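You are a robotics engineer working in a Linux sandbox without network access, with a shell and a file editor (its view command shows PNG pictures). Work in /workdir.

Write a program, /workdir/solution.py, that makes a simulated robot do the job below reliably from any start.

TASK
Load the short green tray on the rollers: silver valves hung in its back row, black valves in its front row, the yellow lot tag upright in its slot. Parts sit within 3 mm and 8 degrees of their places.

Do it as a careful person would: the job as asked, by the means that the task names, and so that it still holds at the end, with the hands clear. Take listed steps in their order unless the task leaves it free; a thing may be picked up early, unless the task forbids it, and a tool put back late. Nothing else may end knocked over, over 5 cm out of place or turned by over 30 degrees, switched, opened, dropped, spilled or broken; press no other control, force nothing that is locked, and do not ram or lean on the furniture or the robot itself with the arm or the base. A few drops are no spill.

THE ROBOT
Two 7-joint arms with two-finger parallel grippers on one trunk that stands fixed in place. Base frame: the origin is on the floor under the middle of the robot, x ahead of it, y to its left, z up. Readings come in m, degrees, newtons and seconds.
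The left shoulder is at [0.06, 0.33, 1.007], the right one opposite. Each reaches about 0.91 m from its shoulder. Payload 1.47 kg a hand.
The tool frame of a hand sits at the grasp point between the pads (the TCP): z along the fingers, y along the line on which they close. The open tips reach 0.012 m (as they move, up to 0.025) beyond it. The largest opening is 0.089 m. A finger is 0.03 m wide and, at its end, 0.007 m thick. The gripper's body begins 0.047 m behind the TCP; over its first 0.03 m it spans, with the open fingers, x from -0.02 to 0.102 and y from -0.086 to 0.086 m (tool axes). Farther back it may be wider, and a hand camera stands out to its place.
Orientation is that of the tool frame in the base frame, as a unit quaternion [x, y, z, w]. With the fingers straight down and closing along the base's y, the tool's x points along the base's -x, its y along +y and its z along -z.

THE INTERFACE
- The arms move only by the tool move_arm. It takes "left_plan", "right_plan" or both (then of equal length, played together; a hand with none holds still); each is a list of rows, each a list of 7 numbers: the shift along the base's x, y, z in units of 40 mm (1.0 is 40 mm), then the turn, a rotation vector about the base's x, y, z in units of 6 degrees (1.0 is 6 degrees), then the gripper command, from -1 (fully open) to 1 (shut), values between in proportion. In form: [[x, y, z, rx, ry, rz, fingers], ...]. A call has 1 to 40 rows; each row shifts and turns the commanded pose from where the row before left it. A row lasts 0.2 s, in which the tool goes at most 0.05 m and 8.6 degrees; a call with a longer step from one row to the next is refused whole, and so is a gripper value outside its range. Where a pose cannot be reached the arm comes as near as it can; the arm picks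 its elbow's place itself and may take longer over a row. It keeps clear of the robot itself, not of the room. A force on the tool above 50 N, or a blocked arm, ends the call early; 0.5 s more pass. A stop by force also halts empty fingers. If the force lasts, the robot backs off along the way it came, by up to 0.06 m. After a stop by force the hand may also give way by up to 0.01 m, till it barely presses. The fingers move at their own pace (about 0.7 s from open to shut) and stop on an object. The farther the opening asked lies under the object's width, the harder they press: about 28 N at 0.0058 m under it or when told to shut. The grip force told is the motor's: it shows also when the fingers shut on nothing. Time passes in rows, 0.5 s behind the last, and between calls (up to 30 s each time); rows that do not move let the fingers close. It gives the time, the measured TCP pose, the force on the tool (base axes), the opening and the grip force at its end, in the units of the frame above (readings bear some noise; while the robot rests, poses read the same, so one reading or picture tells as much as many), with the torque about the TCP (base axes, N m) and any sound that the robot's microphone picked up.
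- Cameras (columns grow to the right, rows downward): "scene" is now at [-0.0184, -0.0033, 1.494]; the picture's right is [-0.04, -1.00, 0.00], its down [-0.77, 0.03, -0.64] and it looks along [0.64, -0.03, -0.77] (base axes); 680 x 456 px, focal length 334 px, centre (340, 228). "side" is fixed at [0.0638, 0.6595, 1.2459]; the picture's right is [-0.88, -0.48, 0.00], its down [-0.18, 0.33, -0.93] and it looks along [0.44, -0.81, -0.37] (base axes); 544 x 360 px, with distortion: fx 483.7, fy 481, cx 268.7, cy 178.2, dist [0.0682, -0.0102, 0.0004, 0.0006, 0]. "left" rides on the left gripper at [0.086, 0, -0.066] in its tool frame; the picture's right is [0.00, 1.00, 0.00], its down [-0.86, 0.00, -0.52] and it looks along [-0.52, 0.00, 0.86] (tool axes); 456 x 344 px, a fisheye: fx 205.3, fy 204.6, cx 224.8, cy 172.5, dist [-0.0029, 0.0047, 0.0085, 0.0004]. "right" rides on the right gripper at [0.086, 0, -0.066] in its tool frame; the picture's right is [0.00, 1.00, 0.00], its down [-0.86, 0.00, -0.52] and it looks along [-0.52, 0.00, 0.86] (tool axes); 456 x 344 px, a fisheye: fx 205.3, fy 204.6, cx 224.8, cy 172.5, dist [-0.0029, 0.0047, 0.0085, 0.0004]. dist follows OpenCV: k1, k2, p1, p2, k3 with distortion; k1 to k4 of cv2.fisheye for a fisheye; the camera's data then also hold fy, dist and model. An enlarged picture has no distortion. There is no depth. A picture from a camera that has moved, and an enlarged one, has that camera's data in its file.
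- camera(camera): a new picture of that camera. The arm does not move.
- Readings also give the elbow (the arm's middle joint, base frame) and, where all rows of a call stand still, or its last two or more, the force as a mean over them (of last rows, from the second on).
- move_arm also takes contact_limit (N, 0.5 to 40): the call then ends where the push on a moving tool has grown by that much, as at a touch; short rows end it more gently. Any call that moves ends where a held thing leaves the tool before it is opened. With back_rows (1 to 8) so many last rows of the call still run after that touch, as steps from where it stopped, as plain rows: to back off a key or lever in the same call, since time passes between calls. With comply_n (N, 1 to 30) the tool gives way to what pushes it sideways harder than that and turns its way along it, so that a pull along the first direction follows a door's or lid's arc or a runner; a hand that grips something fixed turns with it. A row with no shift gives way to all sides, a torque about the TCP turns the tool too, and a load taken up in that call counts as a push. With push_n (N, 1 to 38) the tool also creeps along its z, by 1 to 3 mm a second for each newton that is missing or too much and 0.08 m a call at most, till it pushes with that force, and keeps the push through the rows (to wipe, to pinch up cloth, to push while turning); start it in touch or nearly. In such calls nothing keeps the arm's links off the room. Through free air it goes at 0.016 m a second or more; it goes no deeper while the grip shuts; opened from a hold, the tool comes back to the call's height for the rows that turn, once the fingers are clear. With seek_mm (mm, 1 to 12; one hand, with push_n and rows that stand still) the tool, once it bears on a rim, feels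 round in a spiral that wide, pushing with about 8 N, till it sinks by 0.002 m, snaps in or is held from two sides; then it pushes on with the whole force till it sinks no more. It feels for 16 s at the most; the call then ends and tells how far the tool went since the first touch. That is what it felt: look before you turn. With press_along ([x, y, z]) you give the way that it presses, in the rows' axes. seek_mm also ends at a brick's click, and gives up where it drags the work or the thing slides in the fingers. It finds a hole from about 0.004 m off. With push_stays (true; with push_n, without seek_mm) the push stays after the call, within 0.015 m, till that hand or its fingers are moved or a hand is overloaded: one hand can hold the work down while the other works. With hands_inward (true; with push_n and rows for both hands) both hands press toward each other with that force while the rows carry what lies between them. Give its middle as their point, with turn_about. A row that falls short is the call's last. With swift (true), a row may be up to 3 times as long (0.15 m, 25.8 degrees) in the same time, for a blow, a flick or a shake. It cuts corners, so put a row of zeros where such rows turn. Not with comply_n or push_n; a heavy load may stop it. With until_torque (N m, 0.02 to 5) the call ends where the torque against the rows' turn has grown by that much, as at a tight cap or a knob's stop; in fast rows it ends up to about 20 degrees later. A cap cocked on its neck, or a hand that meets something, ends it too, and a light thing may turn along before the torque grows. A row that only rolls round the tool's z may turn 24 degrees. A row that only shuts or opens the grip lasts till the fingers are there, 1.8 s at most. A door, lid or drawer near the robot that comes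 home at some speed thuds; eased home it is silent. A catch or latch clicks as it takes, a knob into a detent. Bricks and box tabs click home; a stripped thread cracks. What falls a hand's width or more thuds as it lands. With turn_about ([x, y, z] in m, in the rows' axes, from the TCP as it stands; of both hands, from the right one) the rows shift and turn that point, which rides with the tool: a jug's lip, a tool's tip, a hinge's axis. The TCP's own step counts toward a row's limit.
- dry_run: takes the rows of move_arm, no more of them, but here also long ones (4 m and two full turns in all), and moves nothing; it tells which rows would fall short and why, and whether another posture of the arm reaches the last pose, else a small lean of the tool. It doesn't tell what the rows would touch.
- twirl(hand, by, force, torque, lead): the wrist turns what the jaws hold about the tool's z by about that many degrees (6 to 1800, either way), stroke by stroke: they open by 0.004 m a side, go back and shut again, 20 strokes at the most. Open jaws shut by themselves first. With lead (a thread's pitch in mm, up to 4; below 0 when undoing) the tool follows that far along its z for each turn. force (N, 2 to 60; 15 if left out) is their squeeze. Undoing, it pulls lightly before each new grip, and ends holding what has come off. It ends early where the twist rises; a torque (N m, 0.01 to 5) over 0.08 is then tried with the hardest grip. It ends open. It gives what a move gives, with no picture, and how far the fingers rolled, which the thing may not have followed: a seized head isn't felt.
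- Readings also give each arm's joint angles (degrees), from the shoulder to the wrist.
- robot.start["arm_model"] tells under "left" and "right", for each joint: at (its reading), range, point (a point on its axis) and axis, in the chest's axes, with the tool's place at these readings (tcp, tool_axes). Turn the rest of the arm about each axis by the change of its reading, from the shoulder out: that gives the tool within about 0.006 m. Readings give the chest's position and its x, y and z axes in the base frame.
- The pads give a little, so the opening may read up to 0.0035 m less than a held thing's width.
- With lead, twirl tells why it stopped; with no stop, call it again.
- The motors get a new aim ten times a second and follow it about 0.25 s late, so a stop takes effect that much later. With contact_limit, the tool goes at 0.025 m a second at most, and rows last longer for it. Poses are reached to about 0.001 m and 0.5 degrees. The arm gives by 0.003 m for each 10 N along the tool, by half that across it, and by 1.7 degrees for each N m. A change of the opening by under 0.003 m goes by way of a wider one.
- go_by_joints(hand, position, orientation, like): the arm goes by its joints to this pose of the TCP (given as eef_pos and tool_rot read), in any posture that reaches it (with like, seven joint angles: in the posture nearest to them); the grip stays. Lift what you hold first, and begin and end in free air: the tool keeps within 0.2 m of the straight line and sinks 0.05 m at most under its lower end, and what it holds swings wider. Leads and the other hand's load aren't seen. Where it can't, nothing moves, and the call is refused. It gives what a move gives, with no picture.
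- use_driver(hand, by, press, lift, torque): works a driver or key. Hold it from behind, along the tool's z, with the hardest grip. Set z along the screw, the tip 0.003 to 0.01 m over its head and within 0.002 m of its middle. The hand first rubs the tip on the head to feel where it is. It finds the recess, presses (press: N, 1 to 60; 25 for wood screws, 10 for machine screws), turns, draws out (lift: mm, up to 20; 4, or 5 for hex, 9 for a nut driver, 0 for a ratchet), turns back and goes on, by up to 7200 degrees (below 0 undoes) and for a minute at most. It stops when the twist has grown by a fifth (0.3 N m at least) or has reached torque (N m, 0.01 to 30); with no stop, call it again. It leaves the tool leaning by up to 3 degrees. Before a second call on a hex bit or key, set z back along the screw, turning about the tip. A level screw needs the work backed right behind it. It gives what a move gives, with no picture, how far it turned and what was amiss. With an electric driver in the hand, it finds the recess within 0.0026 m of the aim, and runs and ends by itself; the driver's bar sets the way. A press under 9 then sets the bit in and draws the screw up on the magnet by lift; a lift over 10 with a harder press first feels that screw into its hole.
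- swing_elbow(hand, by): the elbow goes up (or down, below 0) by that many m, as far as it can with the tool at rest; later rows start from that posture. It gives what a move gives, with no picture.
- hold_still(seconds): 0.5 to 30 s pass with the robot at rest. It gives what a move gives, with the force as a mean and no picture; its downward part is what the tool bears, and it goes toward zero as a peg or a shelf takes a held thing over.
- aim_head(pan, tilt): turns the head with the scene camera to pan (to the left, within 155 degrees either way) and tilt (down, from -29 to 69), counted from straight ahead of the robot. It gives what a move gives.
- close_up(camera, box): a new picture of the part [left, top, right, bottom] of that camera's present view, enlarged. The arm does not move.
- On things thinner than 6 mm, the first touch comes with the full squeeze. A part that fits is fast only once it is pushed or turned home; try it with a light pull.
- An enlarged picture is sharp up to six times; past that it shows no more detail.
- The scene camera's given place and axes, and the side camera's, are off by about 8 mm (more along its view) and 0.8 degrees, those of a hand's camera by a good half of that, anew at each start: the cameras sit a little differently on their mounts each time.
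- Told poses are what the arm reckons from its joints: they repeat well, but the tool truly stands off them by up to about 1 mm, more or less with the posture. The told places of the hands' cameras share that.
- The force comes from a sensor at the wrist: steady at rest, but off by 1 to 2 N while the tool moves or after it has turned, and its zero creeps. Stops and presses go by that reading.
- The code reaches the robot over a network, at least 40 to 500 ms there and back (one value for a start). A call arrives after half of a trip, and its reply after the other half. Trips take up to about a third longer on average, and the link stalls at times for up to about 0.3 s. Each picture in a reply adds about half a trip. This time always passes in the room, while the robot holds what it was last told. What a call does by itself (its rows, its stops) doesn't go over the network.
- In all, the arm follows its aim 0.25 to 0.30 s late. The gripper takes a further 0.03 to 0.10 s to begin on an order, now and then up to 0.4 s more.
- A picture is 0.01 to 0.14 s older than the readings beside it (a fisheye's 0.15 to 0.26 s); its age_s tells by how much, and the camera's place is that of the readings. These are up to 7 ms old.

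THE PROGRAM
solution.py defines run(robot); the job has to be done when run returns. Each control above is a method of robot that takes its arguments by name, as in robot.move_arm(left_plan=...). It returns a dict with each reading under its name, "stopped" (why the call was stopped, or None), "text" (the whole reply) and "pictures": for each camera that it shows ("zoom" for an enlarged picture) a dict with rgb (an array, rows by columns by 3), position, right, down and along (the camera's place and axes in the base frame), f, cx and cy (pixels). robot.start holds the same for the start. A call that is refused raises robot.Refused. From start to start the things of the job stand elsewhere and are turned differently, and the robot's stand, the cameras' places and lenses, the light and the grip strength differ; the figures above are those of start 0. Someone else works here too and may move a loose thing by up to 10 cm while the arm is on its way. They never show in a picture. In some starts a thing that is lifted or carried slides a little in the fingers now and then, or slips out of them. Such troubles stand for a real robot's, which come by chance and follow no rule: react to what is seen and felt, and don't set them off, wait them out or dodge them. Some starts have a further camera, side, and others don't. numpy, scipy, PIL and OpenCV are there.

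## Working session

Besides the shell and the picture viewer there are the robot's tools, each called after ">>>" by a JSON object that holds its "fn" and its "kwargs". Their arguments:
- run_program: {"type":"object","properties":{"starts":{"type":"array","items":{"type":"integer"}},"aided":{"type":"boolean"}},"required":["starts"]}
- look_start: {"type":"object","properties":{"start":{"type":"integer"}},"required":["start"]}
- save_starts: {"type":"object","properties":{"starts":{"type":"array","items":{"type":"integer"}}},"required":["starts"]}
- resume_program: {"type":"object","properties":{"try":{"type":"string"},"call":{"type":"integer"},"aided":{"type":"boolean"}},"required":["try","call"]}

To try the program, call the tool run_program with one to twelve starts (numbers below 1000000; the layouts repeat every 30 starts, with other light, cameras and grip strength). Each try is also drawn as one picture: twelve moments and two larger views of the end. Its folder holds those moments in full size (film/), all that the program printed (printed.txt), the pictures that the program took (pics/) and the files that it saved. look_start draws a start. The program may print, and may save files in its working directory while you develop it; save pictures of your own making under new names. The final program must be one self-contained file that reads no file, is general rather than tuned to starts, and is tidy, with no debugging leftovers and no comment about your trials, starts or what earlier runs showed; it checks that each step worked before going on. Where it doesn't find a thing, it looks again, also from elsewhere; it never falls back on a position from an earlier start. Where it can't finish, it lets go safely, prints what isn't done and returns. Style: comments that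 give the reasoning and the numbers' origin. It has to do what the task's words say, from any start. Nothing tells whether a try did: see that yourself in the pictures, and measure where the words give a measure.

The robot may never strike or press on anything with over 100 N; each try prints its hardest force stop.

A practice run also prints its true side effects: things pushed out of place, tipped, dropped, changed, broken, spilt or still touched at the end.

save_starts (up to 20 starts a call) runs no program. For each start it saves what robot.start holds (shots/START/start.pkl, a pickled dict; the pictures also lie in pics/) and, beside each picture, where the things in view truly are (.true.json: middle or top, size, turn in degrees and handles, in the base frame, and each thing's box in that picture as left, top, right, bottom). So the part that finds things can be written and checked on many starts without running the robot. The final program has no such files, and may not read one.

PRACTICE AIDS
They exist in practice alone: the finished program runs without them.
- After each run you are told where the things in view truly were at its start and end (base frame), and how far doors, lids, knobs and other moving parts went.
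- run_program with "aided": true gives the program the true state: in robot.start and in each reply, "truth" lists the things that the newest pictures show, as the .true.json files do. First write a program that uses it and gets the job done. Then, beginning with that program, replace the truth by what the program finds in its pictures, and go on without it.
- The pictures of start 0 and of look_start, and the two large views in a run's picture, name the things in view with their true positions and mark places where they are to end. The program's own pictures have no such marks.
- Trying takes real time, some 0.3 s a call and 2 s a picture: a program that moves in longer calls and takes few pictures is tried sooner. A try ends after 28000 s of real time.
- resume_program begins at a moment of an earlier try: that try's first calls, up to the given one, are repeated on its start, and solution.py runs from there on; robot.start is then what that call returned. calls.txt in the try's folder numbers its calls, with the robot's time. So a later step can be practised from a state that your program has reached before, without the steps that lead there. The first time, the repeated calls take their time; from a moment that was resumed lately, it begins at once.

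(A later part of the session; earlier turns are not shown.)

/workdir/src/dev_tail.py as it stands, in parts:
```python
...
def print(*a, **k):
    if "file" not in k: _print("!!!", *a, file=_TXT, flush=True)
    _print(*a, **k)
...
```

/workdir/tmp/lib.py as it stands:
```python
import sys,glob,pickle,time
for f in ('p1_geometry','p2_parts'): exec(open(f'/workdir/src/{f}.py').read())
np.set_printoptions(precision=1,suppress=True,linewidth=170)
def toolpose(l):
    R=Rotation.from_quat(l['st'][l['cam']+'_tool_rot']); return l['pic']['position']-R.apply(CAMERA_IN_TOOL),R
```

>>> {"fn": "run_program", "kwargs": {"starts": [32,33,34,35,36,37,38,39,40,41], "aided": true}}

```text
start 32: the program ran to its end; ended at 411 s after 230 calls; force stops 0; side effects: none; picture: runs/010_start32/film.png
truly, at the start (base frame, m): silver inlet valve middle [0.282, 0.427, 0.834], turned -180.0 degrees; black exhaust valve middle [0.282, 0.375, 0.834], turned -180.0 degrees; black exhaust valve middle [0.282, 0.323, 0.834], turned -180.0 degrees; silver inlet valve middle [0.282, 0.271, 0.834], turned -180.0 degrees; silver inlet valve middle [0.347, 0.349, 0.834], turned -180.0 degrees; black exhaust valve middle [0.347, 0.297, 0.834], turned -180.0 degrees; black exhaust valve middle [0.282, -0.149, 0.834], turned -180.0 degrees; silver inlet valve middle [0.282, -0.201, 0.834], turned -180.0 degrees; silver inlet valve middle [0.282, -0.253, 0.834], turned -180.0 degrees; black exhaust valve middle [0.347, -0.175, 0.834], turned -180.0 degrees; black exhaust valve middle [0.347, -0.227, 0.834], turned -180.0 degrees; silver inlet valve middle [0.347, -0.279, 0.834], turned -180.0 degrees; yellow lot tag middle [0.4, -0.225, 0.822], turned -90.0 degrees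; short green tray middle [0.338, 0.063, 0.835], turned -90.0 degrees; leaflet middle [0.597, 0.057, 0.989], turned -90.0 degrees; red reject valve middle [0.282, -0.305, 0.834], turned -180.0 degrees
truly, at the end (base frame, m): silver inlet valve middle [0.388, 0.096, 0.837], turned 99.0 degrees; black exhaust valve middle [0.27, 0.074, 0.835], turned 129.0 degrees; black exhaust valve middle [0.271, 0.12, 0.835], turned 129.0 degrees; silver inlet valve middle [0.387, 0.191, 0.837], turned 145.0 degrees; silver inlet valve middle [0.387, 0.143, 0.837], turned 120.0 degrees; black exhaust valve middle [0.271, 0.166, 0.835], turned 150.0 degrees; black exhaust valve middle [0.27, -0.067, 0.835], turned -169.0 degrees; silver inlet valve middle [0.387, -0.045, 0.837], turned -163.0 degrees; silver inlet valve middle [0.387, 0.003, 0.837], turned -143.0 degrees; black exhaust valve middle [0.272, -0.021, 0.835], turned -159.0 degrees; black exhaust valve middle [0.273, 0.027, 0.835], turned -145.0 degrees; silver inlet valve middle [0.387, 0.05, 0.837], turned -145.0 degrees; yellow lot tag middle [0.427, 0.062, 0.902], turned -90.0 degrees; red reject valve middle [0.347, 0.399, 0.834], turned -180.0 degrees; red reject valve middle [0.282, -0.308, 0.834], turned -180.0 degrees; valve carrier middle [0.33, 0.349, 0.798], turned -90.0 degrees
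truly, parts that move: eighth track roller turns from 0 (shut) to 360 (open) degrees: -0 at the start, -9.6 to -0 on the way, -4.4 at the end; ninth track roller turns from 0 (shut) to 360 (open) degrees: -0 at the start, -9.2 to -0 on the way, -9.2 at the end; seventh track roller turns from 0 (shut) to 360 (open) degrees: -0 at the start, -9.6 to -0 on the way, -4.4 at the end; sixth track roller turns from 0 (shut) to 360 (open) degrees: -0 at the start, -9.5 to -0 on the way, -4.4 at the end; fifth track roller turns from 0 (shut) to 360 (open) degrees: -0 at the start, -10.4 to -0 on the way, -10.4 at the end; fourth track roller turns from 0 (shut) to 360 (open) degrees: -0 at the start, -10.7 to 0.1 on the way, -10.5 at the end; third track roller turns from 0 (shut) to 360 (open) degrees: -0 at the start, -10.7 to -0 on the way, -10.5 at the end; eleventh track roller turns from 0 (shut) to 360 (open) degrees: -0 at the start, -6.8 to -0 on the way, -6.8 at the end
The tray is loaded.

start 33: the program ran to its end; ended at 449 s after 229 calls; force stops 0; side effects: none; picture: runs/010_start33/film.png
truly, at the start (base frame, m): silver inlet valve middle [0.332, 0.227, 0.834], turned -180.0 degrees; black exhaust valve middle [0.332, 0.175, 0.834], turned -180.0 degrees; black exhaust valve middle [0.332, 0.123, 0.834], turned -180.0 degrees; silver inlet valve middle [0.332, 0.071, 0.834], turned -180.0 degrees; silver inlet valve middle [0.397, 0.149, 0.834], turned -180.0 degrees; black exhaust valve middle [0.397, 0.097, 0.834], turned -180.0 degrees; black exhaust valve middle [0.332, -0.349, 0.834], turned -180.0 degrees; silver inlet valve middle [0.332, -0.401, 0.834], turned -180.0 degrees; silver inlet valve middle [0.332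, -0.453, 0.834], turned -180.0 degrees; black exhaust valve middle [0.397, -0.375, 0.834], turned -180.0 degrees; black exhaust valve middle [0.397, -0.427, 0.834], turned -180.0 degrees; silver inlet valve middle [0.397, -0.479, 0.834], turned -180.0 degrees; yellow lot tag middle [0.45, -0.425, 0.822], turned -90.0 degrees; red reject valve middle [0.332, -0.505, 0.834], turned -180.0 degrees; short green tray middle [0.387, -0.137, 0.835], turned -90.0 degrees; valve carrier middle [0.38, -0.425, 0.798], turned -90.0 degrees
truly, at the end (base frame, m): silver inlet valve middle [0.438, -0.1, 0.837], turned 146.0 degrees; black exhaust valve middle [0.322, -0.123, 0.835], turned 162.0 degrees; black exhaust valve middle [0.323, -0.077, 0.835], turned 170.0 degrees; silver inlet valve middle [0.438, -0.006, 0.837], turned 168.0 degrees; silver inlet valve middle [0.438, -0.054, 0.837], turned 158.0 degrees; black exhaust valve middle [0.322, -0.03, 0.835], turned 172.0 degrees; black exhaust valve middle [0.321, -0.263, 0.835], turned -125.0 degrees; silver inlet valve middle [0.438, -0.241, 0.837], turned -124.0 degrees; silver inlet valve middle [0.438, -0.193, 0.837], turned -101.0 degrees; black exhaust valve middle [0.322, -0.217, 0.835], turned -124.0 degrees; black exhaust valve middle [0.322, -0.169, 0.835], turned -122.0 degrees; silver inlet valve middle [0.438, -0.145, 0.837], turned -99.0 degrees; yellow lot tag middle [0.477, -0.135, 0.902], turned -90.0 degrees; red reject valve middle [0.332, -0.507, 0.834], turned -180.0 degrees; red reject valve middle [0.397, 0.201, 0.834], turned -180.0 degrees; valve carrier middle [0.38, -0.427, 0.798], turned -90.0 degrees
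truly, parts that move: seventh track roller turns from 0 (shut) to 360 (open) degrees: -0 at the start, -1.3 to 7.4 on the way, 7.4 at the end; eighth track roller turns from 0 (shut) to 360 (open) degrees: -0 at the start, -1.3 to 7.5 on the way, 7.4 at the end; ninth track roller turns from 0 (shut) to 360 (open) degrees: -0 at the start, -0.3 to 6.2 on the way, 4.2 at the end; sixth track roller turns from 0 (shut) to 360 (open) degrees: -0 at the start, -1.3 to 7.4 on the way, 7.4 at the end; fourth track roller turns from 0 (shut) to 360 (open) degrees: -0 at the start, -6.2 to -0 on the way, -6.1 at the end; third track roller turns from 0 (shut) to 360 (open) degrees: -0 at the start, -6.2 to -0 on the way, -6.2 at the end; eleventh track roller turns from 0 (shut) to 360 (open) degrees: -0 at the start, -2.2 to 0.9 on the way, -1.2 at the end; twelfth track roller turns from 0 (shut) to 360 (open) degrees: -0 at the start, -0 to 0.9 on the way, 0.1 at the end
The tray is loaded.

start 34: the program ran to its end; ended at 357 s after 230 calls; force stops 0; side effects: none; picture: runs/010_start34/film.png
truly, at the start (base frame, m): silver inlet valve middle [0.482, 0.327, 0.834], turned -180.0 degrees; black exhaust valve middle [0.482, 0.275, 0.834], turned -180.0 degrees; black exhaust valve middle [0.482, 0.223, 0.834], turned -180.0 degrees; silver inlet valve middle [0.482, 0.171, 0.834], turned -180.0 degrees; silver inlet valve middle [0.547, 0.249, 0.834], turned -180.0 degrees; black exhaust valve middle [0.547, 0.197, 0.834], turned -180.0 degrees; black exhaust valve middle [0.482, -0.249, 0.834], turned -180.0 degrees; silver inlet valve middle [0.482, -0.301, 0.834], turned -180.0 degrees; silver inlet valve middle [0.482, -0.353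, 0.834], turned -180.0 degrees; black exhaust valve middle [0.547, -0.275, 0.834], turned -180.0 degrees; black exhaust valve middle [0.547, -0.327, 0.834], turned -180.0 degrees; silver inlet valve middle [0.547, -0.379, 0.834], turned -180.0 degrees; yellow lot tag middle [0.6, -0.325, 0.822], turned -90.0 degrees; short green tray middle [0.537, -0.037, 0.835], turned -90.0 degrees; red reject valve middle [0.547, 0.301, 0.834], turned -180.0 degrees; valve carrier middle [0.53, 0.251, 0.798], turned -90.0 degrees
truly, at the end (base frame, m): silver inlet valve middle [0.589, -0.002, 0.837], turned 125.0 degrees; black exhaust valve middle [0.472, -0.025, 0.835], turned 145.0 degrees; black exhaust valve middle [0.472, 0.022, 0.835], turned 149.0 degrees; silver inlet valve middle [0.588, 0.092, 0.837], turned 138.0 degrees; silver inlet valve middle [0.588, 0.045, 0.837], turned 147.0 degrees; black exhaust valve middle [0.471, 0.068, 0.835], turned 147.0 degrees; black exhaust valve middle [0.471, -0.167, 0.835], turned -159.0 degrees; silver inlet valve middle [0.586, -0.142, 0.837], turned -132.0 degrees; silver inlet valve middle [0.586, -0.095, 0.837], turned -121.0 degrees; black exhaust valve middle [0.471, -0.118, 0.835], turned -138.0 degrees; black exhaust valve middle [0.471, -0.071, 0.835], turned -119.0 degrees; silver inlet valve middle [0.587, -0.048, 0.837], turned -124.0 degrees; yellow lot tag middle [0.627, -0.036, 0.902], turned -89.0 degrees; red reject valve middle [0.482, -0.408, 0.834], turned -180.0 degrees; red reject valve middle [0.547, 0.3, 0.834], turned -180.0 degrees; valve carrier middle [0.53, -0.328, 0.798], turned -90.0 degrees
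truly, parts that move: eighth track roller turns from 0 (shut) to 360 (open) degrees: -0 at the start, -1 to 2.2 on the way, 2.2 at the end; ninth track roller turns from 0 (shut) to 360 (open) degrees: -0 at the start, -0.4 to 1 on the way, 1 at the end; tenth track roller turns from 0 (shut) to 360 (open) degrees: -0 at the start, -1.8 to -0 on the way, -1.7 at the end; seventh track roller turns from 0 (shut) to 360 (open) degrees: -0 at the start, -1.6 to 2.2 on the way, 2.2 at the end; sixth track roller turns from 0 (shut) to 360 (open) degrees: -0 at the start, -1.6 to 2.2 on the way, 2.2 at the end; fourth track roller turns from 0 (shut) to 360 (open) degrees: -0 at the start, -10.8 to -0 on the way, -10.7 at the end; third track roller turns from 0 (shut) to 360 (open) degrees: -0 at the start, -10.7 to -0 on the way, -10.7 at the end; eleventh track roller turns from 0 (shut) to 360 (open) degrees: -0 at the start, -1.8 to -0 on the way, -1.8 at the end
The tray is loaded.

start 35: the program ran to its end; ended at 383 s after 247 calls; force stops 0; side effects: none; picture: runs/010_start35/film.png
truly, at the start (base frame, m): silver inlet valve middle [0.432, 0.377, 0.834], turned -180.0 degrees; black exhaust valve middle [0.432, 0.325, 0.834], turned -180.0 degrees; black exhaust valve middle [0.432, 0.273, 0.834], turned -180.0 degrees; silver inlet valve middle [0.432, 0.221, 0.834], turned -180.0 degrees; silver inlet valve middle [0.497, 0.299, 0.834], turned -180.0 degrees; black exhaust valve middle [0.497, 0.247, 0.834], turned -180.0 degrees; black exhaust valve middle [0.432, -0.199, 0.834], turned -180.0 degrees; silver inlet valve middle [0.432, -0.251, 0.834], turned -180.0 degrees; silver inlet valve middle [0.432, -0.303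, 0.834], turned -180.0 degrees; black exhaust valve middle [0.497, -0.225, 0.834], turned -180.0 degrees; black exhaust valve middle [0.497, -0.277, 0.834], turned -180.0 degrees; silver inlet valve middle [0.497, -0.329, 0.834], turned -180.0 degrees; yellow lot tag middle [0.55, -0.275, 0.822], turned -90.0 degrees; short green tray middle [0.488, 0.013, 0.835], turned -90.0 degrees; red reject valve middle [0.497, 0.351, 0.834], turned -180.0 degrees; red reject valve middle [0.432, -0.355, 0.834], turned -180.0 degrees
truly, at the end (base frame, m): silver inlet valve middle [0.537, 0.047, 0.837], turned 123.0 degrees; black exhaust valve middle [0.421, 0.023, 0.835], turned 126.0 degrees; black exhaust valve middle [0.421, 0.069, 0.835], turned 144.0 degrees; silver inlet valve middle [0.537, 0.141, 0.837], turned 147.0 degrees; silver inlet valve middle [0.537, 0.094, 0.837], turned 135.0 degrees; black exhaust valve middle [0.42, 0.118, 0.835], turned 149.0 degrees; black exhaust valve middle [0.42, -0.118, 0.835], turned -140.0 degrees; silver inlet valve middle [0.537, -0.094, 0.837], turned -147.0 degrees; silver inlet valve middle [0.536, -0.047, 0.837], turned -127.0 degrees; black exhaust valve middle [0.421, -0.071, 0.835], turned -146.0 degrees; black exhaust valve middle [0.421, -0.025, 0.835], turned -148.0 degrees; silver inlet valve middle [0.537, 0.0, 0.837], turned -119.0 degrees; yellow lot tag middle [0.577, 0.012, 0.902], turned -90.0 degrees; red reject valve middle [0.425, -0.355, 0.834], turned 180.0 degrees; red reject valve middle [0.497, 0.35, 0.834], turned -180.0 degrees; valve carrier middle [0.48, 0.3, 0.798], turned -90.0 degrees
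truly, parts that move: eighth track roller turns from 0 (shut) to 360 (open) degrees: -0 at the start, -10.3 to -0 on the way, -4.2 at the end; ninth track roller turns from 0 (shut) to 360 (open) degrees: -0 at the start, -10.3 to -0 on the way, -10.3 at the end; seventh track roller turns from 0 (shut) to 360 (open) degrees: -0 at the start, -10.5 to -0 on the way, -4.4 at the end; sixth track roller turns from 0 (shut) to 360 (open) degrees: -0 at the start, -10.5 to -0 on the way, -4.4 at the end; fifth track roller turns from 0 (shut) to 360 (open) degrees: -0 at the start, -0.2 to 0.1 on the way, -0.2 at the end; fourth track roller turns from 0 (shut) to 360 (open) degrees: -0 at the start, -0.2 to 0.2 on the way, -0.2 at the end; third track roller turns from 0 (shut) to 360 (open) degrees: -0 at the start, -0.2 to 0.1 on the way, -0.2 at the end; eleventh track roller turns from 0 (shut) to 360 (open) degrees: -0 at the start, -2.5 to -0 on the way, -2.5 at the end
The tray is loaded.

start 36: the program ran to its end; ended at 385 s after 230 calls; force stops 0; side effects: none; picture: runs/010_start36/film.png
truly, at the start (base frame, m): silver inlet valve middle [0.382, 0.227, 0.834], turned -180.0 degrees; black exhaust valve middle [0.382, 0.175, 0.834], turned -180.0 degrees; black exhaust valve middle [0.382, 0.123, 0.834], turned -180.0 degrees; silver inlet valve middle [0.382, 0.071, 0.834], turned -180.0 degrees; silver inlet valve middle [0.447, 0.149, 0.834], turned -180.0 degrees; black exhaust valve middle [0.447, 0.097, 0.834], turned -180.0 degrees; black exhaust valve middle [0.382, -0.349, 0.834], turned -180.0 degrees; silver inlet valve middle [0.382, -0.401, 0.834], turned -180.0 degrees; silver inlet valve middle [0.382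, -0.453, 0.834], turned -180.0 degrees; black exhaust valve middle [0.447, -0.375, 0.834], turned -180.0 degrees; black exhaust valve middle [0.447, -0.427, 0.834], turned -180.0 degrees; silver inlet valve middle [0.447, -0.479, 0.834], turned -180.0 degrees; yellow lot tag middle [0.5, -0.425, 0.822], turned -90.0 degrees; short green tray middle [0.437, -0.137, 0.835], turned -90.0 degrees; red reject valve middle [0.447, 0.201, 0.834], turned -180.0 degrees; red reject valve middle [0.382, -0.505, 0.834], turned -180.0 degrees
truly, at the end (base frame, m): silver inlet valve middle [0.487, -0.099, 0.837], turned 144.0 degrees; black exhaust valve middle [0.37, -0.122, 0.835], turned 150.0 degrees; black exhaust valve middle [0.371, -0.075, 0.835], turned 173.0 degrees; silver inlet valve middle [0.487, -0.005, 0.837], turned 168.0 degrees; silver inlet valve middle [0.487, -0.051, 0.837], turned 153.0 degrees; black exhaust valve middle [0.371, -0.028, 0.835], turned 168.0 degrees; black exhaust valve middle [0.371, -0.264, 0.835], turned -124.0 degrees; silver inlet valve middle [0.487, -0.239, 0.837], turned -135.0 degrees; silver inlet valve middle [0.486, -0.193, 0.837], turned -107.0 degrees; black exhaust valve middle [0.37, -0.217, 0.835], turned -125.0 degrees; black exhaust valve middle [0.37, -0.169, 0.835], turned -120.0 degrees; silver inlet valve middle [0.488, -0.146, 0.837], turned -102.0 degrees; yellow lot tag middle [0.528, -0.134, 0.902], turned -90.0 degrees; red reject valve middle [0.382, -0.507, 0.834], turned -180.0 degrees; red reject valve middle [0.447, 0.198, 0.834], turned -180.0 degrees; valve carrier middle [0.43, -0.427, 0.798], turned -90.0 degrees
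truly, parts that move: eighth track roller turns from 0 (shut) to 360 (open) degrees: -0 at the start, -2.6 to 10.7 on the way, 10.7 at the end; ninth track roller turns from 0 (shut) to 360 (open) degrees: -0 at the start, -2.6 to 7.3 on the way, 7.1 at the end; seventh track roller turns from 0 (shut) to 360 (open) degrees: -0 at the start, -0 to 10.7 on the way, 10.7 at the end; sixth track roller turns from 0 (shut) to 360 (open) degrees: -0 at the start, -0 to 10.9 on the way, 10.9 at the end; fourth track roller turns from 0 (shut) to 360 (open) degrees: -0 at the start, -5.4 to -0 on the way, -5.4 at the end; third track roller turns from 0 (shut) to 360 (open) degrees: -0 at the start, -5.4 to -0 on the way, -5.4 at the end; eleventh track roller turns from 0 (shut) to 360 (open) degrees: -0 at the start, -10.6 to -0 on the way, -10.6 at the end; twelfth track roller turns from 0 (shut) to 360 (open) degrees: -0 at the start, -9.4 to -0 on the way, -9.4 at the end
The tray is loaded.

start 37: the program ran to its end; ended at 398 s after 230 calls; force stops 0; side effects: none; picture: runs/010_start37/film.png
truly, at the start (base frame, m): silver inlet valve middle [0.282, 0.327, 0.834], turned -180.0 degrees; black exhaust valve middle [0.282, 0.275, 0.834], turned -180.0 degrees; black exhaust valve middle [0.282, 0.223, 0.834], turned -180.0 degrees; silver inlet valve middle [0.282, 0.171, 0.834], turned -180.0 degrees; silver inlet valve middle [0.347, 0.249, 0.834], turned -180.0 degrees; black exhaust valve middle [0.347, 0.197, 0.834], turned -180.0 degrees; black exhaust valve middle [0.282, -0.249, 0.834], turned -180.0 degrees; silver inlet valve middle [0.282, -0.301, 0.834], turned -180.0 degrees; silver inlet valve middle [0.282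, -0.353, 0.834], turned -180.0 degrees; black exhaust valve middle [0.347, -0.275, 0.834], turned -180.0 degrees; black exhaust valve middle [0.347, -0.327, 0.834], turned -180.0 degrees; silver inlet valve middle [0.347, -0.379, 0.834], turned -180.0 degrees; yellow lot tag middle [0.4, -0.325, 0.822], turned -90.0 degrees; leaflet middle [0.602, -0.037, 0.989], turned -90.0 degrees; red reject valve middle [0.282, -0.405, 0.834], turned -180.0 degrees; short green tray middle [0.337, -0.037, 0.835], turned -90.0 degrees
truly, at the end (base frame, m): silver inlet valve middle [0.387, -0.004, 0.837], turned 124.0 degrees; black exhaust valve middle [0.27, -0.028, 0.835], turned 151.0 degrees; black exhaust valve middle [0.27, 0.019, 0.835], turned 153.0 degrees; silver inlet valve middle [0.387, 0.09, 0.837], turned 173.0 degrees; silver inlet valve middle [0.387, 0.042, 0.837], turned 145.0 degrees; black exhaust valve middle [0.272, 0.065, 0.835], turned 142.0 degrees; black exhaust valve middle [0.271, -0.169, 0.835], turned -147.0 degrees; silver inlet valve middle [0.387, -0.145, 0.837], turned -144.0 degrees; silver inlet valve middle [0.386, -0.098, 0.837], turned -122.0 degrees; black exhaust valve middle [0.271, -0.123, 0.835], turned -146.0 degrees; black exhaust valve middle [0.271, -0.075, 0.835], turned -120.0 degrees; silver inlet valve middle [0.388, -0.053, 0.837], turned -128.0 degrees; yellow lot tag middle [0.427, -0.04, 0.902], turned -90.0 degrees; red reject valve middle [0.347, 0.299, 0.834], turned -180.0 degrees; red reject valve middle [0.282, -0.406, 0.834], turned -180.0 degrees; valve carrier middle [0.33, 0.249, 0.798], turned -90.0 degrees
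truly, parts that move: eighth track roller turns from 0 (shut) to 360 (open) degrees: -0 at the start, -10.7 to -0 on the way, -8.8 at the end; ninth track roller turns from 0 (shut) to 360 (open) degrees: -0 at the start, -10.7 to -0 on the way, -10.5 at the end; seventh track roller turns from 0 (shut) to 360 (open) degrees: -0 at the start, -10.7 to -0 on the way, -8.8 at the end; sixth track roller turns from 0 (shut) to 360 (open) degrees: -0 at the start, -10.7 to -0 on the way, -8.8 at the end; fifth track roller turns from 0 (shut) to 360 (open) degrees: -0 at the start, -0.8 to 0.1 on the way, -0.8 at the end; fourth track roller turns from 0 (shut) to 360 (open) degrees: -0 at the start, -5.1 to 0.1 on the way, -5.1 at the end; third track roller turns from 0 (shut) to 360 (open) degrees: -0 at the start, -5.1 to 0.1 on the way, -5.1 at the end; eleventh track roller turns from 0 (shut) to 360 (open) degrees: -0 at the start, -6.5 to -0 on the way, -6.5 at the end
The tray is loaded.

start 38: the program ran to its end; ended at 376 s after 244 calls; force stops 0; side effects: none; picture: runs/010_start38/film.png
truly, at the start (base frame, m): silver inlet valve middle [0.332, 0.427, 0.834], turned -180.0 degrees; black exhaust valve middle [0.332, 0.375, 0.834], turned -180.0 degrees; black exhaust valve middle [0.332, 0.323, 0.834], turned -180.0 degrees; silver inlet valve middle [0.332, 0.271, 0.834], turned -180.0 degrees; silver inlet valve middle [0.397, 0.349, 0.834], turned -180.0 degrees; black exhaust valve middle [0.397, 0.297, 0.834], turned -180.0 degrees; black exhaust valve middle [0.332, -0.149, 0.834], turned -180.0 degrees; silver inlet valve middle [0.332, -0.201, 0.834], turned -180.0 degrees; silver inlet valve middle [0.332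, -0.253, 0.834], turned -180.0 degrees; black exhaust valve middle [0.397, -0.175, 0.834], turned -180.0 degrees; black exhaust valve middle [0.397, -0.227, 0.834], turned -180.0 degrees; silver inlet valve middle [0.397, -0.279, 0.834], turned -180.0 degrees; yellow lot tag middle [0.45, -0.225, 0.822], turned -90.0 degrees; short green tray middle [0.388, 0.063, 0.835], turned -90.0 degrees; red reject valve middle [0.332, -0.305, 0.834], turned -180.0 degrees; red reject valve middle [0.397, 0.401, 0.834], turned -180.0 degrees
truly, at the end (base frame, m): silver inlet valve middle [0.437, 0.101, 0.837], turned 109.0 degrees; black exhaust valve middle [0.321, 0.078, 0.835], turned 128.0 degrees; black exhaust valve middle [0.321, 0.125, 0.835], turned 128.0 degrees; silver inlet valve middle [0.437, 0.195, 0.837], turned 149.0 degrees; silver inlet valve middle [0.438, 0.148, 0.837], turned 125.0 degrees; black exhaust valve middle [0.322, 0.172, 0.835], turned 137.0 degrees; black exhaust valve middle [0.322, -0.063, 0.835], turned -170.0 degrees; silver inlet valve middle [0.438, -0.04, 0.837], turned -146.0 degrees; silver inlet valve middle [0.437, 0.007, 0.837], turned -145.0 degrees; black exhaust valve middle [0.322, -0.016, 0.835], turned -147.0 degrees; black exhaust valve middle [0.323, 0.031, 0.835], turned -146.0 degrees; silver inlet valve middle [0.438, 0.055, 0.837], turned -143.0 degrees; yellow lot tag middle [0.478, 0.066, 0.902], turned -90.0 degrees; red reject valve middle [0.332, -0.308, 0.834], turned -180.0 degrees; red reject valve middle [0.397, 0.4, 0.834], turned -180.0 degrees; valve carrier middle [0.38, -0.228, 0.798], turned -90.0 degrees
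truly, parts that move: eighth track roller turns from 0 (shut) to 360 (open) degrees: -0 at the start, -2 to 10.8 on the way, 10.4 at the end; ninth track roller turns from 0 (shut) to 360 (open) degrees: -0 at the start, -2.1 to 10.7 on the way, 6.8 at the end; tenth track roller turns from 0 (shut) to 360 (open) degrees: -0 at the start, -2 to -0 on the way, -2 at the end; seventh track roller turns from 0 (shut) to 360 (open) degrees: -0 at the start, -0.6 to 10.7 on the way, 10.5 at the end; sixth track roller turns from 0 (shut) to 360 (open) degrees: -0 at the start, -0.6 to 10.7 on the way, 10.5 at the end; fifth track roller turns from 0 (shut) to 360 (open) degrees: -0 at the start, -10.7 to -0 on the way, -10.7 at the end; fourth track roller turns from 0 (shut) to 360 (open) degrees: -0 at the start, -10.7 to -0 on the way, -10.4 at the end; third track roller turns from 0 (shut) to 360 (open) degrees: -0 at the start, -10.7 to -0 on the way, -10.7 at the end
The tray is loaded.

start 39: the program ran to its end; ended at 388 s after 231 calls; force stops 0; side effects: none; picture: runs/010_start39/film.png
truly, at the start (base frame, m): silver inlet valve middle [0.332, 0.427, 0.834], turned -180.0 degrees; black exhaust valve middle [0.332, 0.375, 0.834], turned -180.0 degrees; black exhaust valve middle [0.332, 0.323, 0.834], turned -180.0 degrees; silver inlet valve middle [0.332, 0.271, 0.834], turned -180.0 degrees; silver inlet valve middle [0.397, 0.349, 0.834], turned -180.0 degrees; black exhaust valve middle [0.397, 0.297, 0.834], turned -180.0 degrees; black exhaust valve middle [0.332, -0.149, 0.834], turned -180.0 degrees; silver inlet valve middle [0.332, -0.201, 0.834], turned -180.0 degrees; silver inlet valve middle [0.332, -0.253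, 0.834], turned -180.0 degrees; black exhaust valve middle [0.397, -0.175, 0.834], turned -180.0 degrees; black exhaust valve middle [0.397, -0.227, 0.834], turned -180.0 degrees; silver inlet valve middle [0.397, -0.279, 0.834], turned -180.0 degrees; yellow lot tag middle [0.45, -0.225, 0.822], turned -90.0 degrees; short green tray middle [0.388, 0.063, 0.835], turned -90.0 degrees; red reject valve middle [0.332, -0.305, 0.834], turned -180.0 degrees; red reject valve middle [0.397, 0.401, 0.834], turned -180.0 degrees
truly, at the end (base frame, m): silver inlet valve middle [0.437, 0.101, 0.837], turned 101.0 degrees; black exhaust valve middle [0.32, 0.078, 0.835], turned 123.0 degrees; black exhaust valve middle [0.322, 0.124, 0.835], turned 120.0 degrees; silver inlet valve middle [0.437, 0.195, 0.837], turned 150.0 degrees; silver inlet valve middle [0.437, 0.148, 0.837], turned 122.0 degrees; black exhaust valve middle [0.32, 0.172, 0.835], turned 134.0 degrees; black exhaust valve middle [0.32, -0.064, 0.835], turned -170.0 degrees; silver inlet valve middle [0.436, -0.04, 0.837], turned -144.0 degrees; silver inlet valve middle [0.438, 0.007, 0.837], turned -147.0 degrees; black exhaust valve middle [0.321, -0.017, 0.835], turned -152.0 degrees; black exhaust valve middle [0.32, 0.03, 0.835], turned -146.0 degrees; silver inlet valve middle [0.436, 0.054, 0.837], turned -149.0 degrees; yellow lot tag middle [0.477, 0.067, 0.902], turned -90.0 degrees; red reject valve middle [0.332, -0.306, 0.834], turned 180.0 degrees; red reject valve middle [0.397, 0.401, 0.834], turned -180.0 degrees; valve carrier middle [0.38, -0.226, 0.798], turned -90.0 degrees
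truly, parts that move: eighth track roller turns from 0 (shut) to 360 (open) degrees: -0 at the start, -0 to 10.7 on the way, 10.7 at the end; ninth track roller turns from 0 (shut) to 360 (open) degrees: -0 at the start, -0 to 5.4 on the way, 5.3 at the end; seventh track roller turns from 0 (shut) to 360 (open) degrees: -0 at the start, -0 to 10.7 on the way, 10.7 at the end; sixth track roller turns from 0 (shut) to 360 (open) degrees: -0 at the start, -0 to 10.7 on the way, 10.7 at the end; fifth track roller turns from 0 (shut) to 360 (open) degrees: -0 at the start, -2.4 to -0 on the way, -2.4 at the end; fourth track roller turns from 0 (shut) to 360 (open) degrees: -0 at the start, -4.2 to -0 on the way, -4.2 at the end; third track roller turns from 0 (shut) to 360 (open) degrees: -0 at the start, -4.2 to -0 on the way, -4.2 at the end; eleventh track roller turns from 0 (shut) to 360 (open) degrees: -0 at the start, -0.4 to -0 on the way, -0.4 at the end
The tray is loaded.

start 40: the program ran to its end; ended at 389 s after 229 calls; force stops 0; side effects: none; picture: runs/010_start40/film.png
truly, at the start (base frame, m): silver inlet valve middle [0.332, 0.227, 0.834], turned -180.0 degrees; black exhaust valve middle [0.332, 0.175, 0.834], turned -180.0 degrees; black exhaust valve middle [0.332, 0.123, 0.834], turned -180.0 degrees; silver inlet valve middle [0.332, 0.071, 0.834], turned -180.0 degrees; silver inlet valve middle [0.397, 0.149, 0.834], turned -180.0 degrees; black exhaust valve middle [0.397, 0.097, 0.834], turned -180.0 degrees; black exhaust valve middle [0.332, -0.349, 0.834], turned -180.0 degrees; silver inlet valve middle [0.332, -0.401, 0.834], turned -180.0 degrees; silver inlet valve middle [0.332, -0.453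, 0.834], turned -180.0 degrees; black exhaust valve middle [0.397, -0.375, 0.834], turned -180.0 degrees; black exhaust valve middle [0.397, -0.427, 0.834], turned -180.0 degrees; silver inlet valve middle [0.397, -0.479, 0.834], turned -180.0 degrees; yellow lot tag middle [0.45, -0.425, 0.822], turned -90.0 degrees; red reject valve middle [0.332, -0.505, 0.834], turned -180.0 degrees; valve carrier middle [0.38, -0.425, 0.798], turned -90.0 degrees; short green tray middle [0.387, -0.137, 0.835], turned -90.0 degrees
truly, at the end (base frame, m): silver inlet valve middle [0.437, -0.102, 0.837], turned 143.0 degrees; black exhaust valve middle [0.32, -0.125, 0.835], turned 168.0 degrees; black exhaust valve middle [0.322, -0.077, 0.835], turned 173.0 degrees; silver inlet valve middle [0.436, -0.008, 0.837], turned 165.0 degrees; silver inlet valve middle [0.437, -0.055, 0.837], turned 159.0 degrees; black exhaust valve middle [0.32, -0.031, 0.835], turned 173.0 degrees; black exhaust valve middle [0.322, -0.266, 0.835], turned -124.0 degrees; silver inlet valve middle [0.438, -0.242, 0.837], turned -125.0 degrees; silver inlet valve middle [0.437, -0.197, 0.837], turned -100.0 degrees; black exhaust valve middle [0.323, -0.22, 0.835], turned -124.0 degrees; black exhaust valve middle [0.323, -0.173, 0.835], turned -116.0 degrees; silver inlet valve middle [0.437, -0.149, 0.837], turned -99.0 degrees; yellow lot tag middle [0.478, -0.137, 0.902], turned -90.0 degrees; red reject valve middle [0.332, -0.507, 0.834], turned -180.0 degrees; red reject valve middle [0.397, 0.2, 0.834], turned -180.0 degrees; valve carrier middle [0.38, -0.427, 0.798], turned -90.0 degrees
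truly, parts that move: eighth track roller turns from 0 (shut) to 360 (open) degrees: -0 at the start, -5.1 to -0 on the way, -0.6 at the end; ninth track roller turns from 0 (shut) to 360 (open) degrees: -0 at the start, -5.1 to -0 on the way, -3.5 at the end; seventh track roller turns from 0 (shut) to 360 (open) degrees: -0 at the start, -5.1 to -0 on the way, -0.6 at the end; sixth track roller turns from 0 (shut) to 360 (open) degrees: -0 at the start, -4 to -0 on the way, -0.6 at the end; fourth track roller turns from 0 (shut) to 360 (open) degrees: -0 at the start, -6.1 to -0 on the way, -6.1 at the end; third track roller turns from 0 (shut) to 360 (open) degrees: -0 at the start, -6.1 to -0 on the way, -6.1 at the end; eleventh track roller turns from 0 (shut) to 360 (open) degrees: -0 at the start, -4.1 to -0 on the way, -4.1 at the end; twelfth track roller turns from 0 (shut) to 360 (open) degrees: -0 at the start, -0.3 to -0 on the way, -0.3 at the end
The tray is loaded.

start 41: the program ran to its end; ended at 426 s after 265 calls; force stops 0; side effects: none; picture: runs/010_start41/film.png
truly, at the start (base frame, m): silver inlet valve middle [0.332, 0.227, 0.834], turned -180.0 degrees; black exhaust valve middle [0.332, 0.175, 0.834], turned -180.0 degrees; black exhaust valve middle [0.332, 0.123, 0.834], turned -180.0 degrees; silver inlet valve middle [0.332, 0.071, 0.834], turned -180.0 degrees; silver inlet valve middle [0.397, 0.149, 0.834], turned -180.0 degrees; black exhaust valve middle [0.397, 0.097, 0.834], turned -180.0 degrees; black exhaust valve middle [0.332, -0.349, 0.834], turned -180.0 degrees; silver inlet valve middle [0.332, -0.401, 0.834], turned -180.0 degrees; silver inlet valve middle [0.332, -0.453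, 0.834], turned -180.0 degrees; black exhaust valve middle [0.397, -0.375, 0.834], turned -180.0 degrees; black exhaust valve middle [0.397, -0.427, 0.834], turned -180.0 degrees; silver inlet valve middle [0.397, -0.479, 0.834], turned -180.0 degrees; yellow lot tag middle [0.45, -0.425, 0.822], turned -90.0 degrees; leaflet middle [0.649, -0.151, 0.989], turned -90.0 degrees; red reject valve middle [0.397, 0.201, 0.834], turned -180.0 degrees; short green tray middle [0.387, -0.137, 0.835], turned -90.0 degrees
truly, at the end (base frame, m): silver inlet valve middle [0.437, -0.1, 0.837], turned 141.0 degrees; black exhaust valve middle [0.32, -0.124, 0.835], turned 164.0 degrees; black exhaust valve middle [0.321, -0.076, 0.835], turned 171.0 degrees; silver inlet valve middle [0.437, -0.006, 0.837], turned 159.0 degrees; silver inlet valve middle [0.436, -0.053, 0.837], turned 159.0 degrees; black exhaust valve middle [0.322, -0.03, 0.835], turned 175.0 degrees; black exhaust valve middle [0.321, -0.265, 0.835], turned -125.0 degrees; silver inlet valve middle [0.439, -0.242, 0.837], turned -128.0 degrees; silver inlet valve middle [0.437, -0.195, 0.837], turned -96.0 degrees; black exhaust valve middle [0.321, -0.218, 0.835], turned -126.0 degrees; black exhaust valve middle [0.32, -0.17, 0.835], turned -126.0 degrees; silver inlet valve middle [0.437, -0.148, 0.837], turned -103.0 degrees; yellow lot tag middle [0.477, -0.135, 0.902], turned -90.0 degrees; red reject valve middle [0.332, -0.507, 0.834], turned -180.0 degrees; red reject valve middle [0.397, 0.199, 0.834], turned -180.0 degrees; valve carrier middle [0.38, -0.427, 0.798], turned -90.0 degrees
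truly, parts that move: eighth track roller turns from 0 (shut) to 360 (open) degrees: -0 at the start, -6.6 to 6 on the way, 6 at the end; ninth track roller turns from 0 (shut) to 360 (open) degrees: -0 at the start, -6.6 to -0 on the way, -6.2 at the end; tenth track roller turns from 0 (shut) to 360 (open) degrees: -0 at the start, -4.3 to -0 on the way, -4.3 at the end; seventh track roller turns from 0 (shut) to 360 (open) degrees: -0 at the start, -6.6 to 6 on the way, 6 at the end; sixth track roller turns from 0 (shut) to 360 (open) degrees: -0 at the start, -4.1 to 6 on the way, 6 at the end; fifth track roller turns from 0 (shut) to 360 (open) degrees: -0 at the start, -8 to -0 on the way, -8 at the end; fourth track roller turns from 0 (shut) to 360 (open) degrees: -0 at the start, -8 to -0 on the way, -8 at the end; third track roller turns from 0 (shut) to 360 (open) degrees: -0 at the start, -8 to -0 on the way, -8 at the end
Trying again, as the silver part left the fingers.
The tray is loaded.
```

```bash
cd /workdir && cp solution.py tmp/solution_v1_dev.py; grep -n '!!! Try' -B3 runs/010_start41/dev.txt | cut -c1-300; grep -c STOP runs/010*/dev.txt | tr '\n' ' '; echo; grep -n 'STOP' runs/010_start3[58]/dev.txt | cut -c1-220; grep -n 'tag_guesses\|fit_tag' runs/010_start3[58]/dev.txt | cut -c1-170; grep -n 'park' runs/010_start35/dev.txt | cut -c1-150
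```

```text
162-112 pick_valve/take/feel_to move r 182.6 [ 0.399  -0.4825  0.8897] [-74   3  -2] F [0.0, 0.1, 0.0] gap 0.042 j [  -7  -10  -17  140   -2   53 -129] ez 1.3039 ('sil', [0, 1, 56], 3) 
163-113 pick_valve/take/grip move r 184.2 [ 0.399  -0.4825  0.8899] [-74   3  -2] F [-0.3, 0.0, 0.4] gap 0.0292 j [  -7  -10  -17  140   -2   53 -129] ez 1.3039 ('sil', [0, 1, 56], 3) 
164-114 pick_valve/carry move r 186.2 [ 0.4022 -0.4847  0.9668] [-74   3  -2] F [0.0, 0.1, 1.3] gap 0.0 j [  -7  -16  -16  132   -3   66 -128] ez 1.3031 ('sil', [-2, -1, 133], 5) STOP stopped in row 7 (right hand): the held thing left the tool; the commanded pose is now the measured one
165:!!! Trying again, as the silver part left the fingers.
runs/010_start32/dev.txt:0 runs/010_start33/dev.txt:0 runs/010_start34/dev.txt:0 runs/010_start35/dev.txt:2 runs/010_start36/dev.txt:0 runs/010_start37/dev.txt:0 runs/010_start38/dev.txt:0 runs/010_start39/dev.txt:0 runs/010_start40/dev.txt:0 runs/010_start41/dev.txt:2 
runs/010_start35/dev.txt:314:221 load_tag/move_tag/feel_to move r 344.0 [0.5738 0.0094 0.9694] [-90   1   0] F [0.3, 0.3, -0.1] gap 0.004 j [ 21  30  17  78  -8  73 -52] ez 1.237 ('yel', [1, 0, 42], 0) STOP stopped in ro
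runs/010_start35/dev.txt:319:225 load_tag/move_tag/feel_to move r 348.2 [0.5709 0.0101 0.9693] [-90   1   0] F [-0.1, -0.6, 0.5] gap 0.004 j [ 21  29  17  78  -8  73 -52] ez 1.238 ('yel', [1, 0, 42], 0) STOP stopped in r
runs/010_start35/dev.txt:43:   > tag_guesses [([543.2, -272.6, 854.5], 0.0)]
runs/010_start35/dev.txt:44:   > tag_guesses [([546.2, -275.6, 854.5], 0.0)]
runs/010_start35/dev.txt:45:   > tag_guesses [([542.6, -276.6, 854.5], 1.3)]
runs/010_start35/dev.txt:54:   > tag_guesses []
runs/010_start35/dev.txt:55:   > tag_guesses []
runs/010_start35/dev.txt:56:   > tag_guesses []
runs/010_start35/dev.txt:302:   > fit_tag ([550.2, -275.8, 854.5], [7.0, -3.2, 0.0], 0.0)
runs/010_start35/dev.txt:305:   > fit_tag ([550.2, -275.6, 854.5], [0.0, 0.2, 0.0], 0.0)
runs/010_start35/dev.txt:330:   > fit_tag ([577.1, 11.2, 934.5], [0.5, 1.0, 0.0], -0.0)
runs/010_start38/dev.txt:43:   > tag_guesses [([445.9, -223.2, 853.5], 0.0)]
runs/010_start38/dev.txt:44:   > tag_guesses [([448.4, -226.2, 853.5], 0.0)]
runs/010_start38/dev.txt:45:   > tag_guesses [([444.7, -225.7, 853.5], 1.3)]
runs/010_start38/dev.txt:54:   > tag_guesses []
runs/010_start38/dev.txt:55:   > tag_guesses []
runs/010_start38/dev.txt:56:   > tag_guesses []
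runs/010_start38/dev.txt:304:   > fit_tag ([450.9, -228.2, 853.5], [5.0, -5.0, 0.0], 0.5)
runs/010_start38/dev.txt:307:   > fit_tag ([450.9, -227.7, 853.5], [0.0, 0.5, 0.0], 0.5)
runs/010_start38/dev.txt:322:   > fit_tag ([479.6, 67.0, 933.5], [1.0, 0.8, 0.0], 0.6)
3:3 park move l 2.7 [0.3591 0.3813 1.1514] [60  0  0] F [0.8, 0.2, -0.5] gap 0.0888 j [  30  -36  -24  114  -14   98 -113] ez 1.273 
4:4 park go_b l 4.3 [0.3602 0.3797 1.1495] [60  0  0] F [0.7, 0.2, -0.8] gap 0.0888 j [  -8  -31   -1  115   -1   96 -129] ez 1.2852 
5:5 park move r 6.7 [ 0.356  -0.3808  1.1567] [-60   0   0] F [-0.1, 0.4, -0.4] gap 0.0888 j [  45  -41  -32  113  -20  102 -105] ez 1.2581 
6:6 park go_b r 8.6 [ 0.3597 -0.3803  1.1498] [-59   0   0] F [-0.5, 0.3, -0.2] gap 0.0888 j [  -8  -31   -1  115   -1   96 -129] ez 1.2859 
22:17 calibrate_cameras/use/park move l 26.6 [0.3577 0.39   1.1509] [61  0  0] F [0.9, -0.2, -0.8] gap 0.0888 j [   3  -31   -9  115   -5   96 -125] e
46:32 survey/use/park move r 51.2 [ 0.3553 -0.3669  1.1577] [-57   0   0] F [-0.1, 0.5, -0.5] gap 0.0888 j [  -7  -32    0  114    0   97 -130] ez 1.2
117:81 hand_for/use/park move l 125.6 [0.3589 0.3921 1.1501] [61  0  0] F [1.0, -0.2, -0.7] gap 0.038 j [   3  -31   -9  115   -5   96 -124] ez 1.2849
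238:166 hand_for/use/park move r 256.6 [ 0.3558 -0.3688  1.1574] [-57   0   0] F [0.1, 0.3, 0.0] gap 0.0332 j [  -5  -32   -1  114   -1   97 -129] ez 
299:209 hand_for/use/park move l 323.8 [0.3591 0.3895 1.1507] [61  0  0] F [1.4, 0.1, -0.7] gap 0.0332 j [   4  -31  -10  115   -5   96 -124] ez 1.284
418:247 use/park move r 382.7 [ 0.3561 -0.3688  1.1578] [-57   0   0] F [0.0, 0.0, -0.3] gap 0.0888 j [  -9  -32    1  114    0   97 -131] ez 1.2839 
```

```bash
cd /workdir && cat > tmp/camtool.py <<'EOF'
import pickle,sys,glob
exec(open('tmp/lib.py').read())
for run in sorted(glob.glob('runs/008*')+glob.glob('runs/010*')):
    L=pickle.load(open(run+'/log.pkl','rb')); s=run[5:]
    for cam in('left','right'):
        A=[];b=[]
        for e in L:
            if e['cam']==cam:
                R=Rotation.from_quat(e['st'][cam+'_tool_rot']).as_matrix()
                A.append(np.hstack([R,np.eye(3)])); b.append(e['pic']['position']-e['st'][cam+'_eef_pos']); 
                if e['box'] is None: ax=Rotation.from_matrix(R.T@np.column_stack([e['pic'][k] for k in('right','down','along')])).as_euler('ZXY',degrees=True); f=e['pic']['f'],e['pic']['cx'],e['pic']['cy'],e['pic']['rgb'].shape[:2]
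        A=np.vstack(A);b=np.concatenate(b); x=np.linalg.lstsq(A,b,rcond=None)[0]
        s+=f" {cam[0]} c{1000*x[:3]} d{1000*x[3:]} r{1000*np.std(A@x-b):.1f}"
    print(s,ax,np.round(f[:3]),f[3])
EOF
python tmp/camtool.py
```

```text
008_start1 l c[ 86.6   0.1 -66.2] d[-0.6 -0.  -1. ] r0.2 r c[ 86.5  -0.  -66.5] d[ 0.7  0.1 -0.7] r0.3 [ 90.1 -31.1   0.1] [205. 225. 172.] (344, 456)
008_start11 l c[ 86.6   0.1 -66.5] d[-0.5  0.5 -1.5] r0.2 r c[ 86.4   0.  -66.5] d[ 0.6 -0.4 -0.8] r0.2 [ 90.1 -31.1   0.1] [205. 225. 172.] (344, 456)
008_start2 l c[ 86.5   0.  -66. ] d[ 0.2  0.6 -0.6] r0.1 r c[ 86.4  -0.  -66. ] d[ 0.  -0.5 -0.2] r0.2 [ 89.9 -31.1  -0.1] [205. 225. 172.] (344, 456)
008_start30 l c[ 86.6   0.2 -66.3] d[-0.3  0.4 -1.2] r0.2 r c[ 86.5  -0.  -66.6] d[ 0.4 -0.3 -0.7] r0.2 [ 90.1 -31.2   0.1] [205. 225. 172.] (344, 456)
008_start31 l c[ 86.6  -0.2 -66.2] d[-0.   1.  -1.1] r0.2 r c[ 86.4  -0.  -66.5] d[ 0.2 -0.7 -0.7] r0.2 [ 90.  -31.2  -0. ] [205. 225. 172.] (344, 456)
008_start4 l c[ 86.4   0.3 -66.6] d[-0.3  0.3 -1.2] r0.2 r c[ 86.5   0.  -65.9] d[ 0.3 -0.4  0. ] r0.2 [ 90.  -31.1   0.1] [205. 225. 172.] (344, 456)
008_start5 l c[ 86.5   0.1 -66.4] d[-0.4  0.7 -1.6] r0.2 r c[ 86.5  -0.  -66. ] d[ 0.5 -0.6 -0.4] r0.2 [ 90.  -31.1   0. ] [205. 225. 172.] (344, 456)
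008_start6 l c[ 86.5   0.1 -66.1] d[ 1.   0.3 -1.2] r0.2 r c[ 86.5  -0.1 -66.2] d[-0.6 -0.3 -0.4] r0.2 [ 90.  -31.2  -0.1] [205. 225. 172.] (344, 456)
008_start8 l c[ 86.3   0.1 -65.9] d[ 0.3 -0.7 -0.7] r0.2 r c[ 86.4  -0.1 -65.7] d[-0.3  0.6  0.1] r0.2 [ 90.1 -31.1  -0. ] [205. 225. 172.] (344, 456)
008_start9 l c[ 86.6   0.1 -66.3] d[ 0.1 -1.  -1.4] r0.2 r c[ 86.6  -0.  -66.7] d[ 0.1  0.7 -1. ] r0.3 [ 90.1 -31.1   0.1] [205. 225. 172.] (344, 456)
010_start32 l c[ 86.5   0.1 -66.1] d[ 0.4 -0.9 -1. ] r0.2 r c[ 86.7  -0.2 -66. ] d[-0.1  0.6 -0.4] r0.2 [ 90.  -31.2   0. ] [205. 225. 172.] (344, 456)
010_start33 l c[ 86.6   0.2 -66.3] d[-0.1  0.6 -1.2] r0.3 r c[ 86.6  -0.1 -66. ] d[ 0.4 -0.6 -0.3] r0.2 [ 90.2 -31.2  -0. ] [205. 225. 172.] (344, 456)
010_start34 l c[ 86.4  -0.  -65.8] d[-0.8 -0.  -0.5] r0.2 r c[ 86.4   0.  -66.5] d[ 0.4  0.1 -0.7] r0.2 [ 90.  -31.2  -0. ] [205. 225. 172.] (344, 456)
010_start35 l c[ 86.4   0.2 -66.3] d[ 0.9 -0.6 -1.4] r0.2 r c[ 82.    0.1 -58.7] d[-0.8  0.3 -0.1] r0.2 [ 90.  -31.1   0.1] [205. 225. 172.] (344, 456)
010_start36 l c[ 86.4  -0.1 -66. ] d[-0.8  0.  -0.6] r0.2 r c[ 86.4   0.1 -65.9] d[ 0.4  0.1 -0.1] r0.2 [ 89.9 -31.1   0.1] [205. 225. 172.] (344, 456)
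010_start37 l c[ 86.8  -0.  -66.1] d[ 1.1 -0.4 -1.3] r0.2 r c[ 86.5   0.  -66. ] d[-0.6  0.4 -0.4] r0.2 [ 90.  -31.1  -0. ] [205. 225. 172.] (344, 456)
010_start38 l c[ 86.5  -0.1 -66.1] d[-0.7  0.5 -1.1] r0.2 r c[ 86.5  -0.1 -66.6] d[ 0.7 -0.2 -0.9] r0.2 [ 90.2 -31.2   0.2] [205. 225. 172.] (344, 456)
010_start39 l c[ 86.6   0.1 -66.6] d[-0.3 -0.9 -1.7] r0.2 r c[ 86.5  -0.1 -66.4] d[ 0.3  0.8 -0.8] r0.2 [ 90.1 -31.2   0.1] [205. 225. 172.] (344, 456)
010_start40 l c[ 86.6  -0.1 -66.3] d[ 0.6 -0.6 -1.2] r0.2 r c[ 86.4  -0.  -65.4] d[-0.5  0.5  0.4] r0.2 [ 90.1 -31.2   0.2] [205. 225. 172.] (344, 456)
010_start41 l c[ 86.4   0.1 -66. ] d[ 0.5 -0.8 -1. ] r0.2 r c[ 86.5  -0.  -66.1] d[-0.4  0.5 -0.4] r0.2 [ 90.1 -31.1   0.2] [205. 225. 172.] (344, 456)
```

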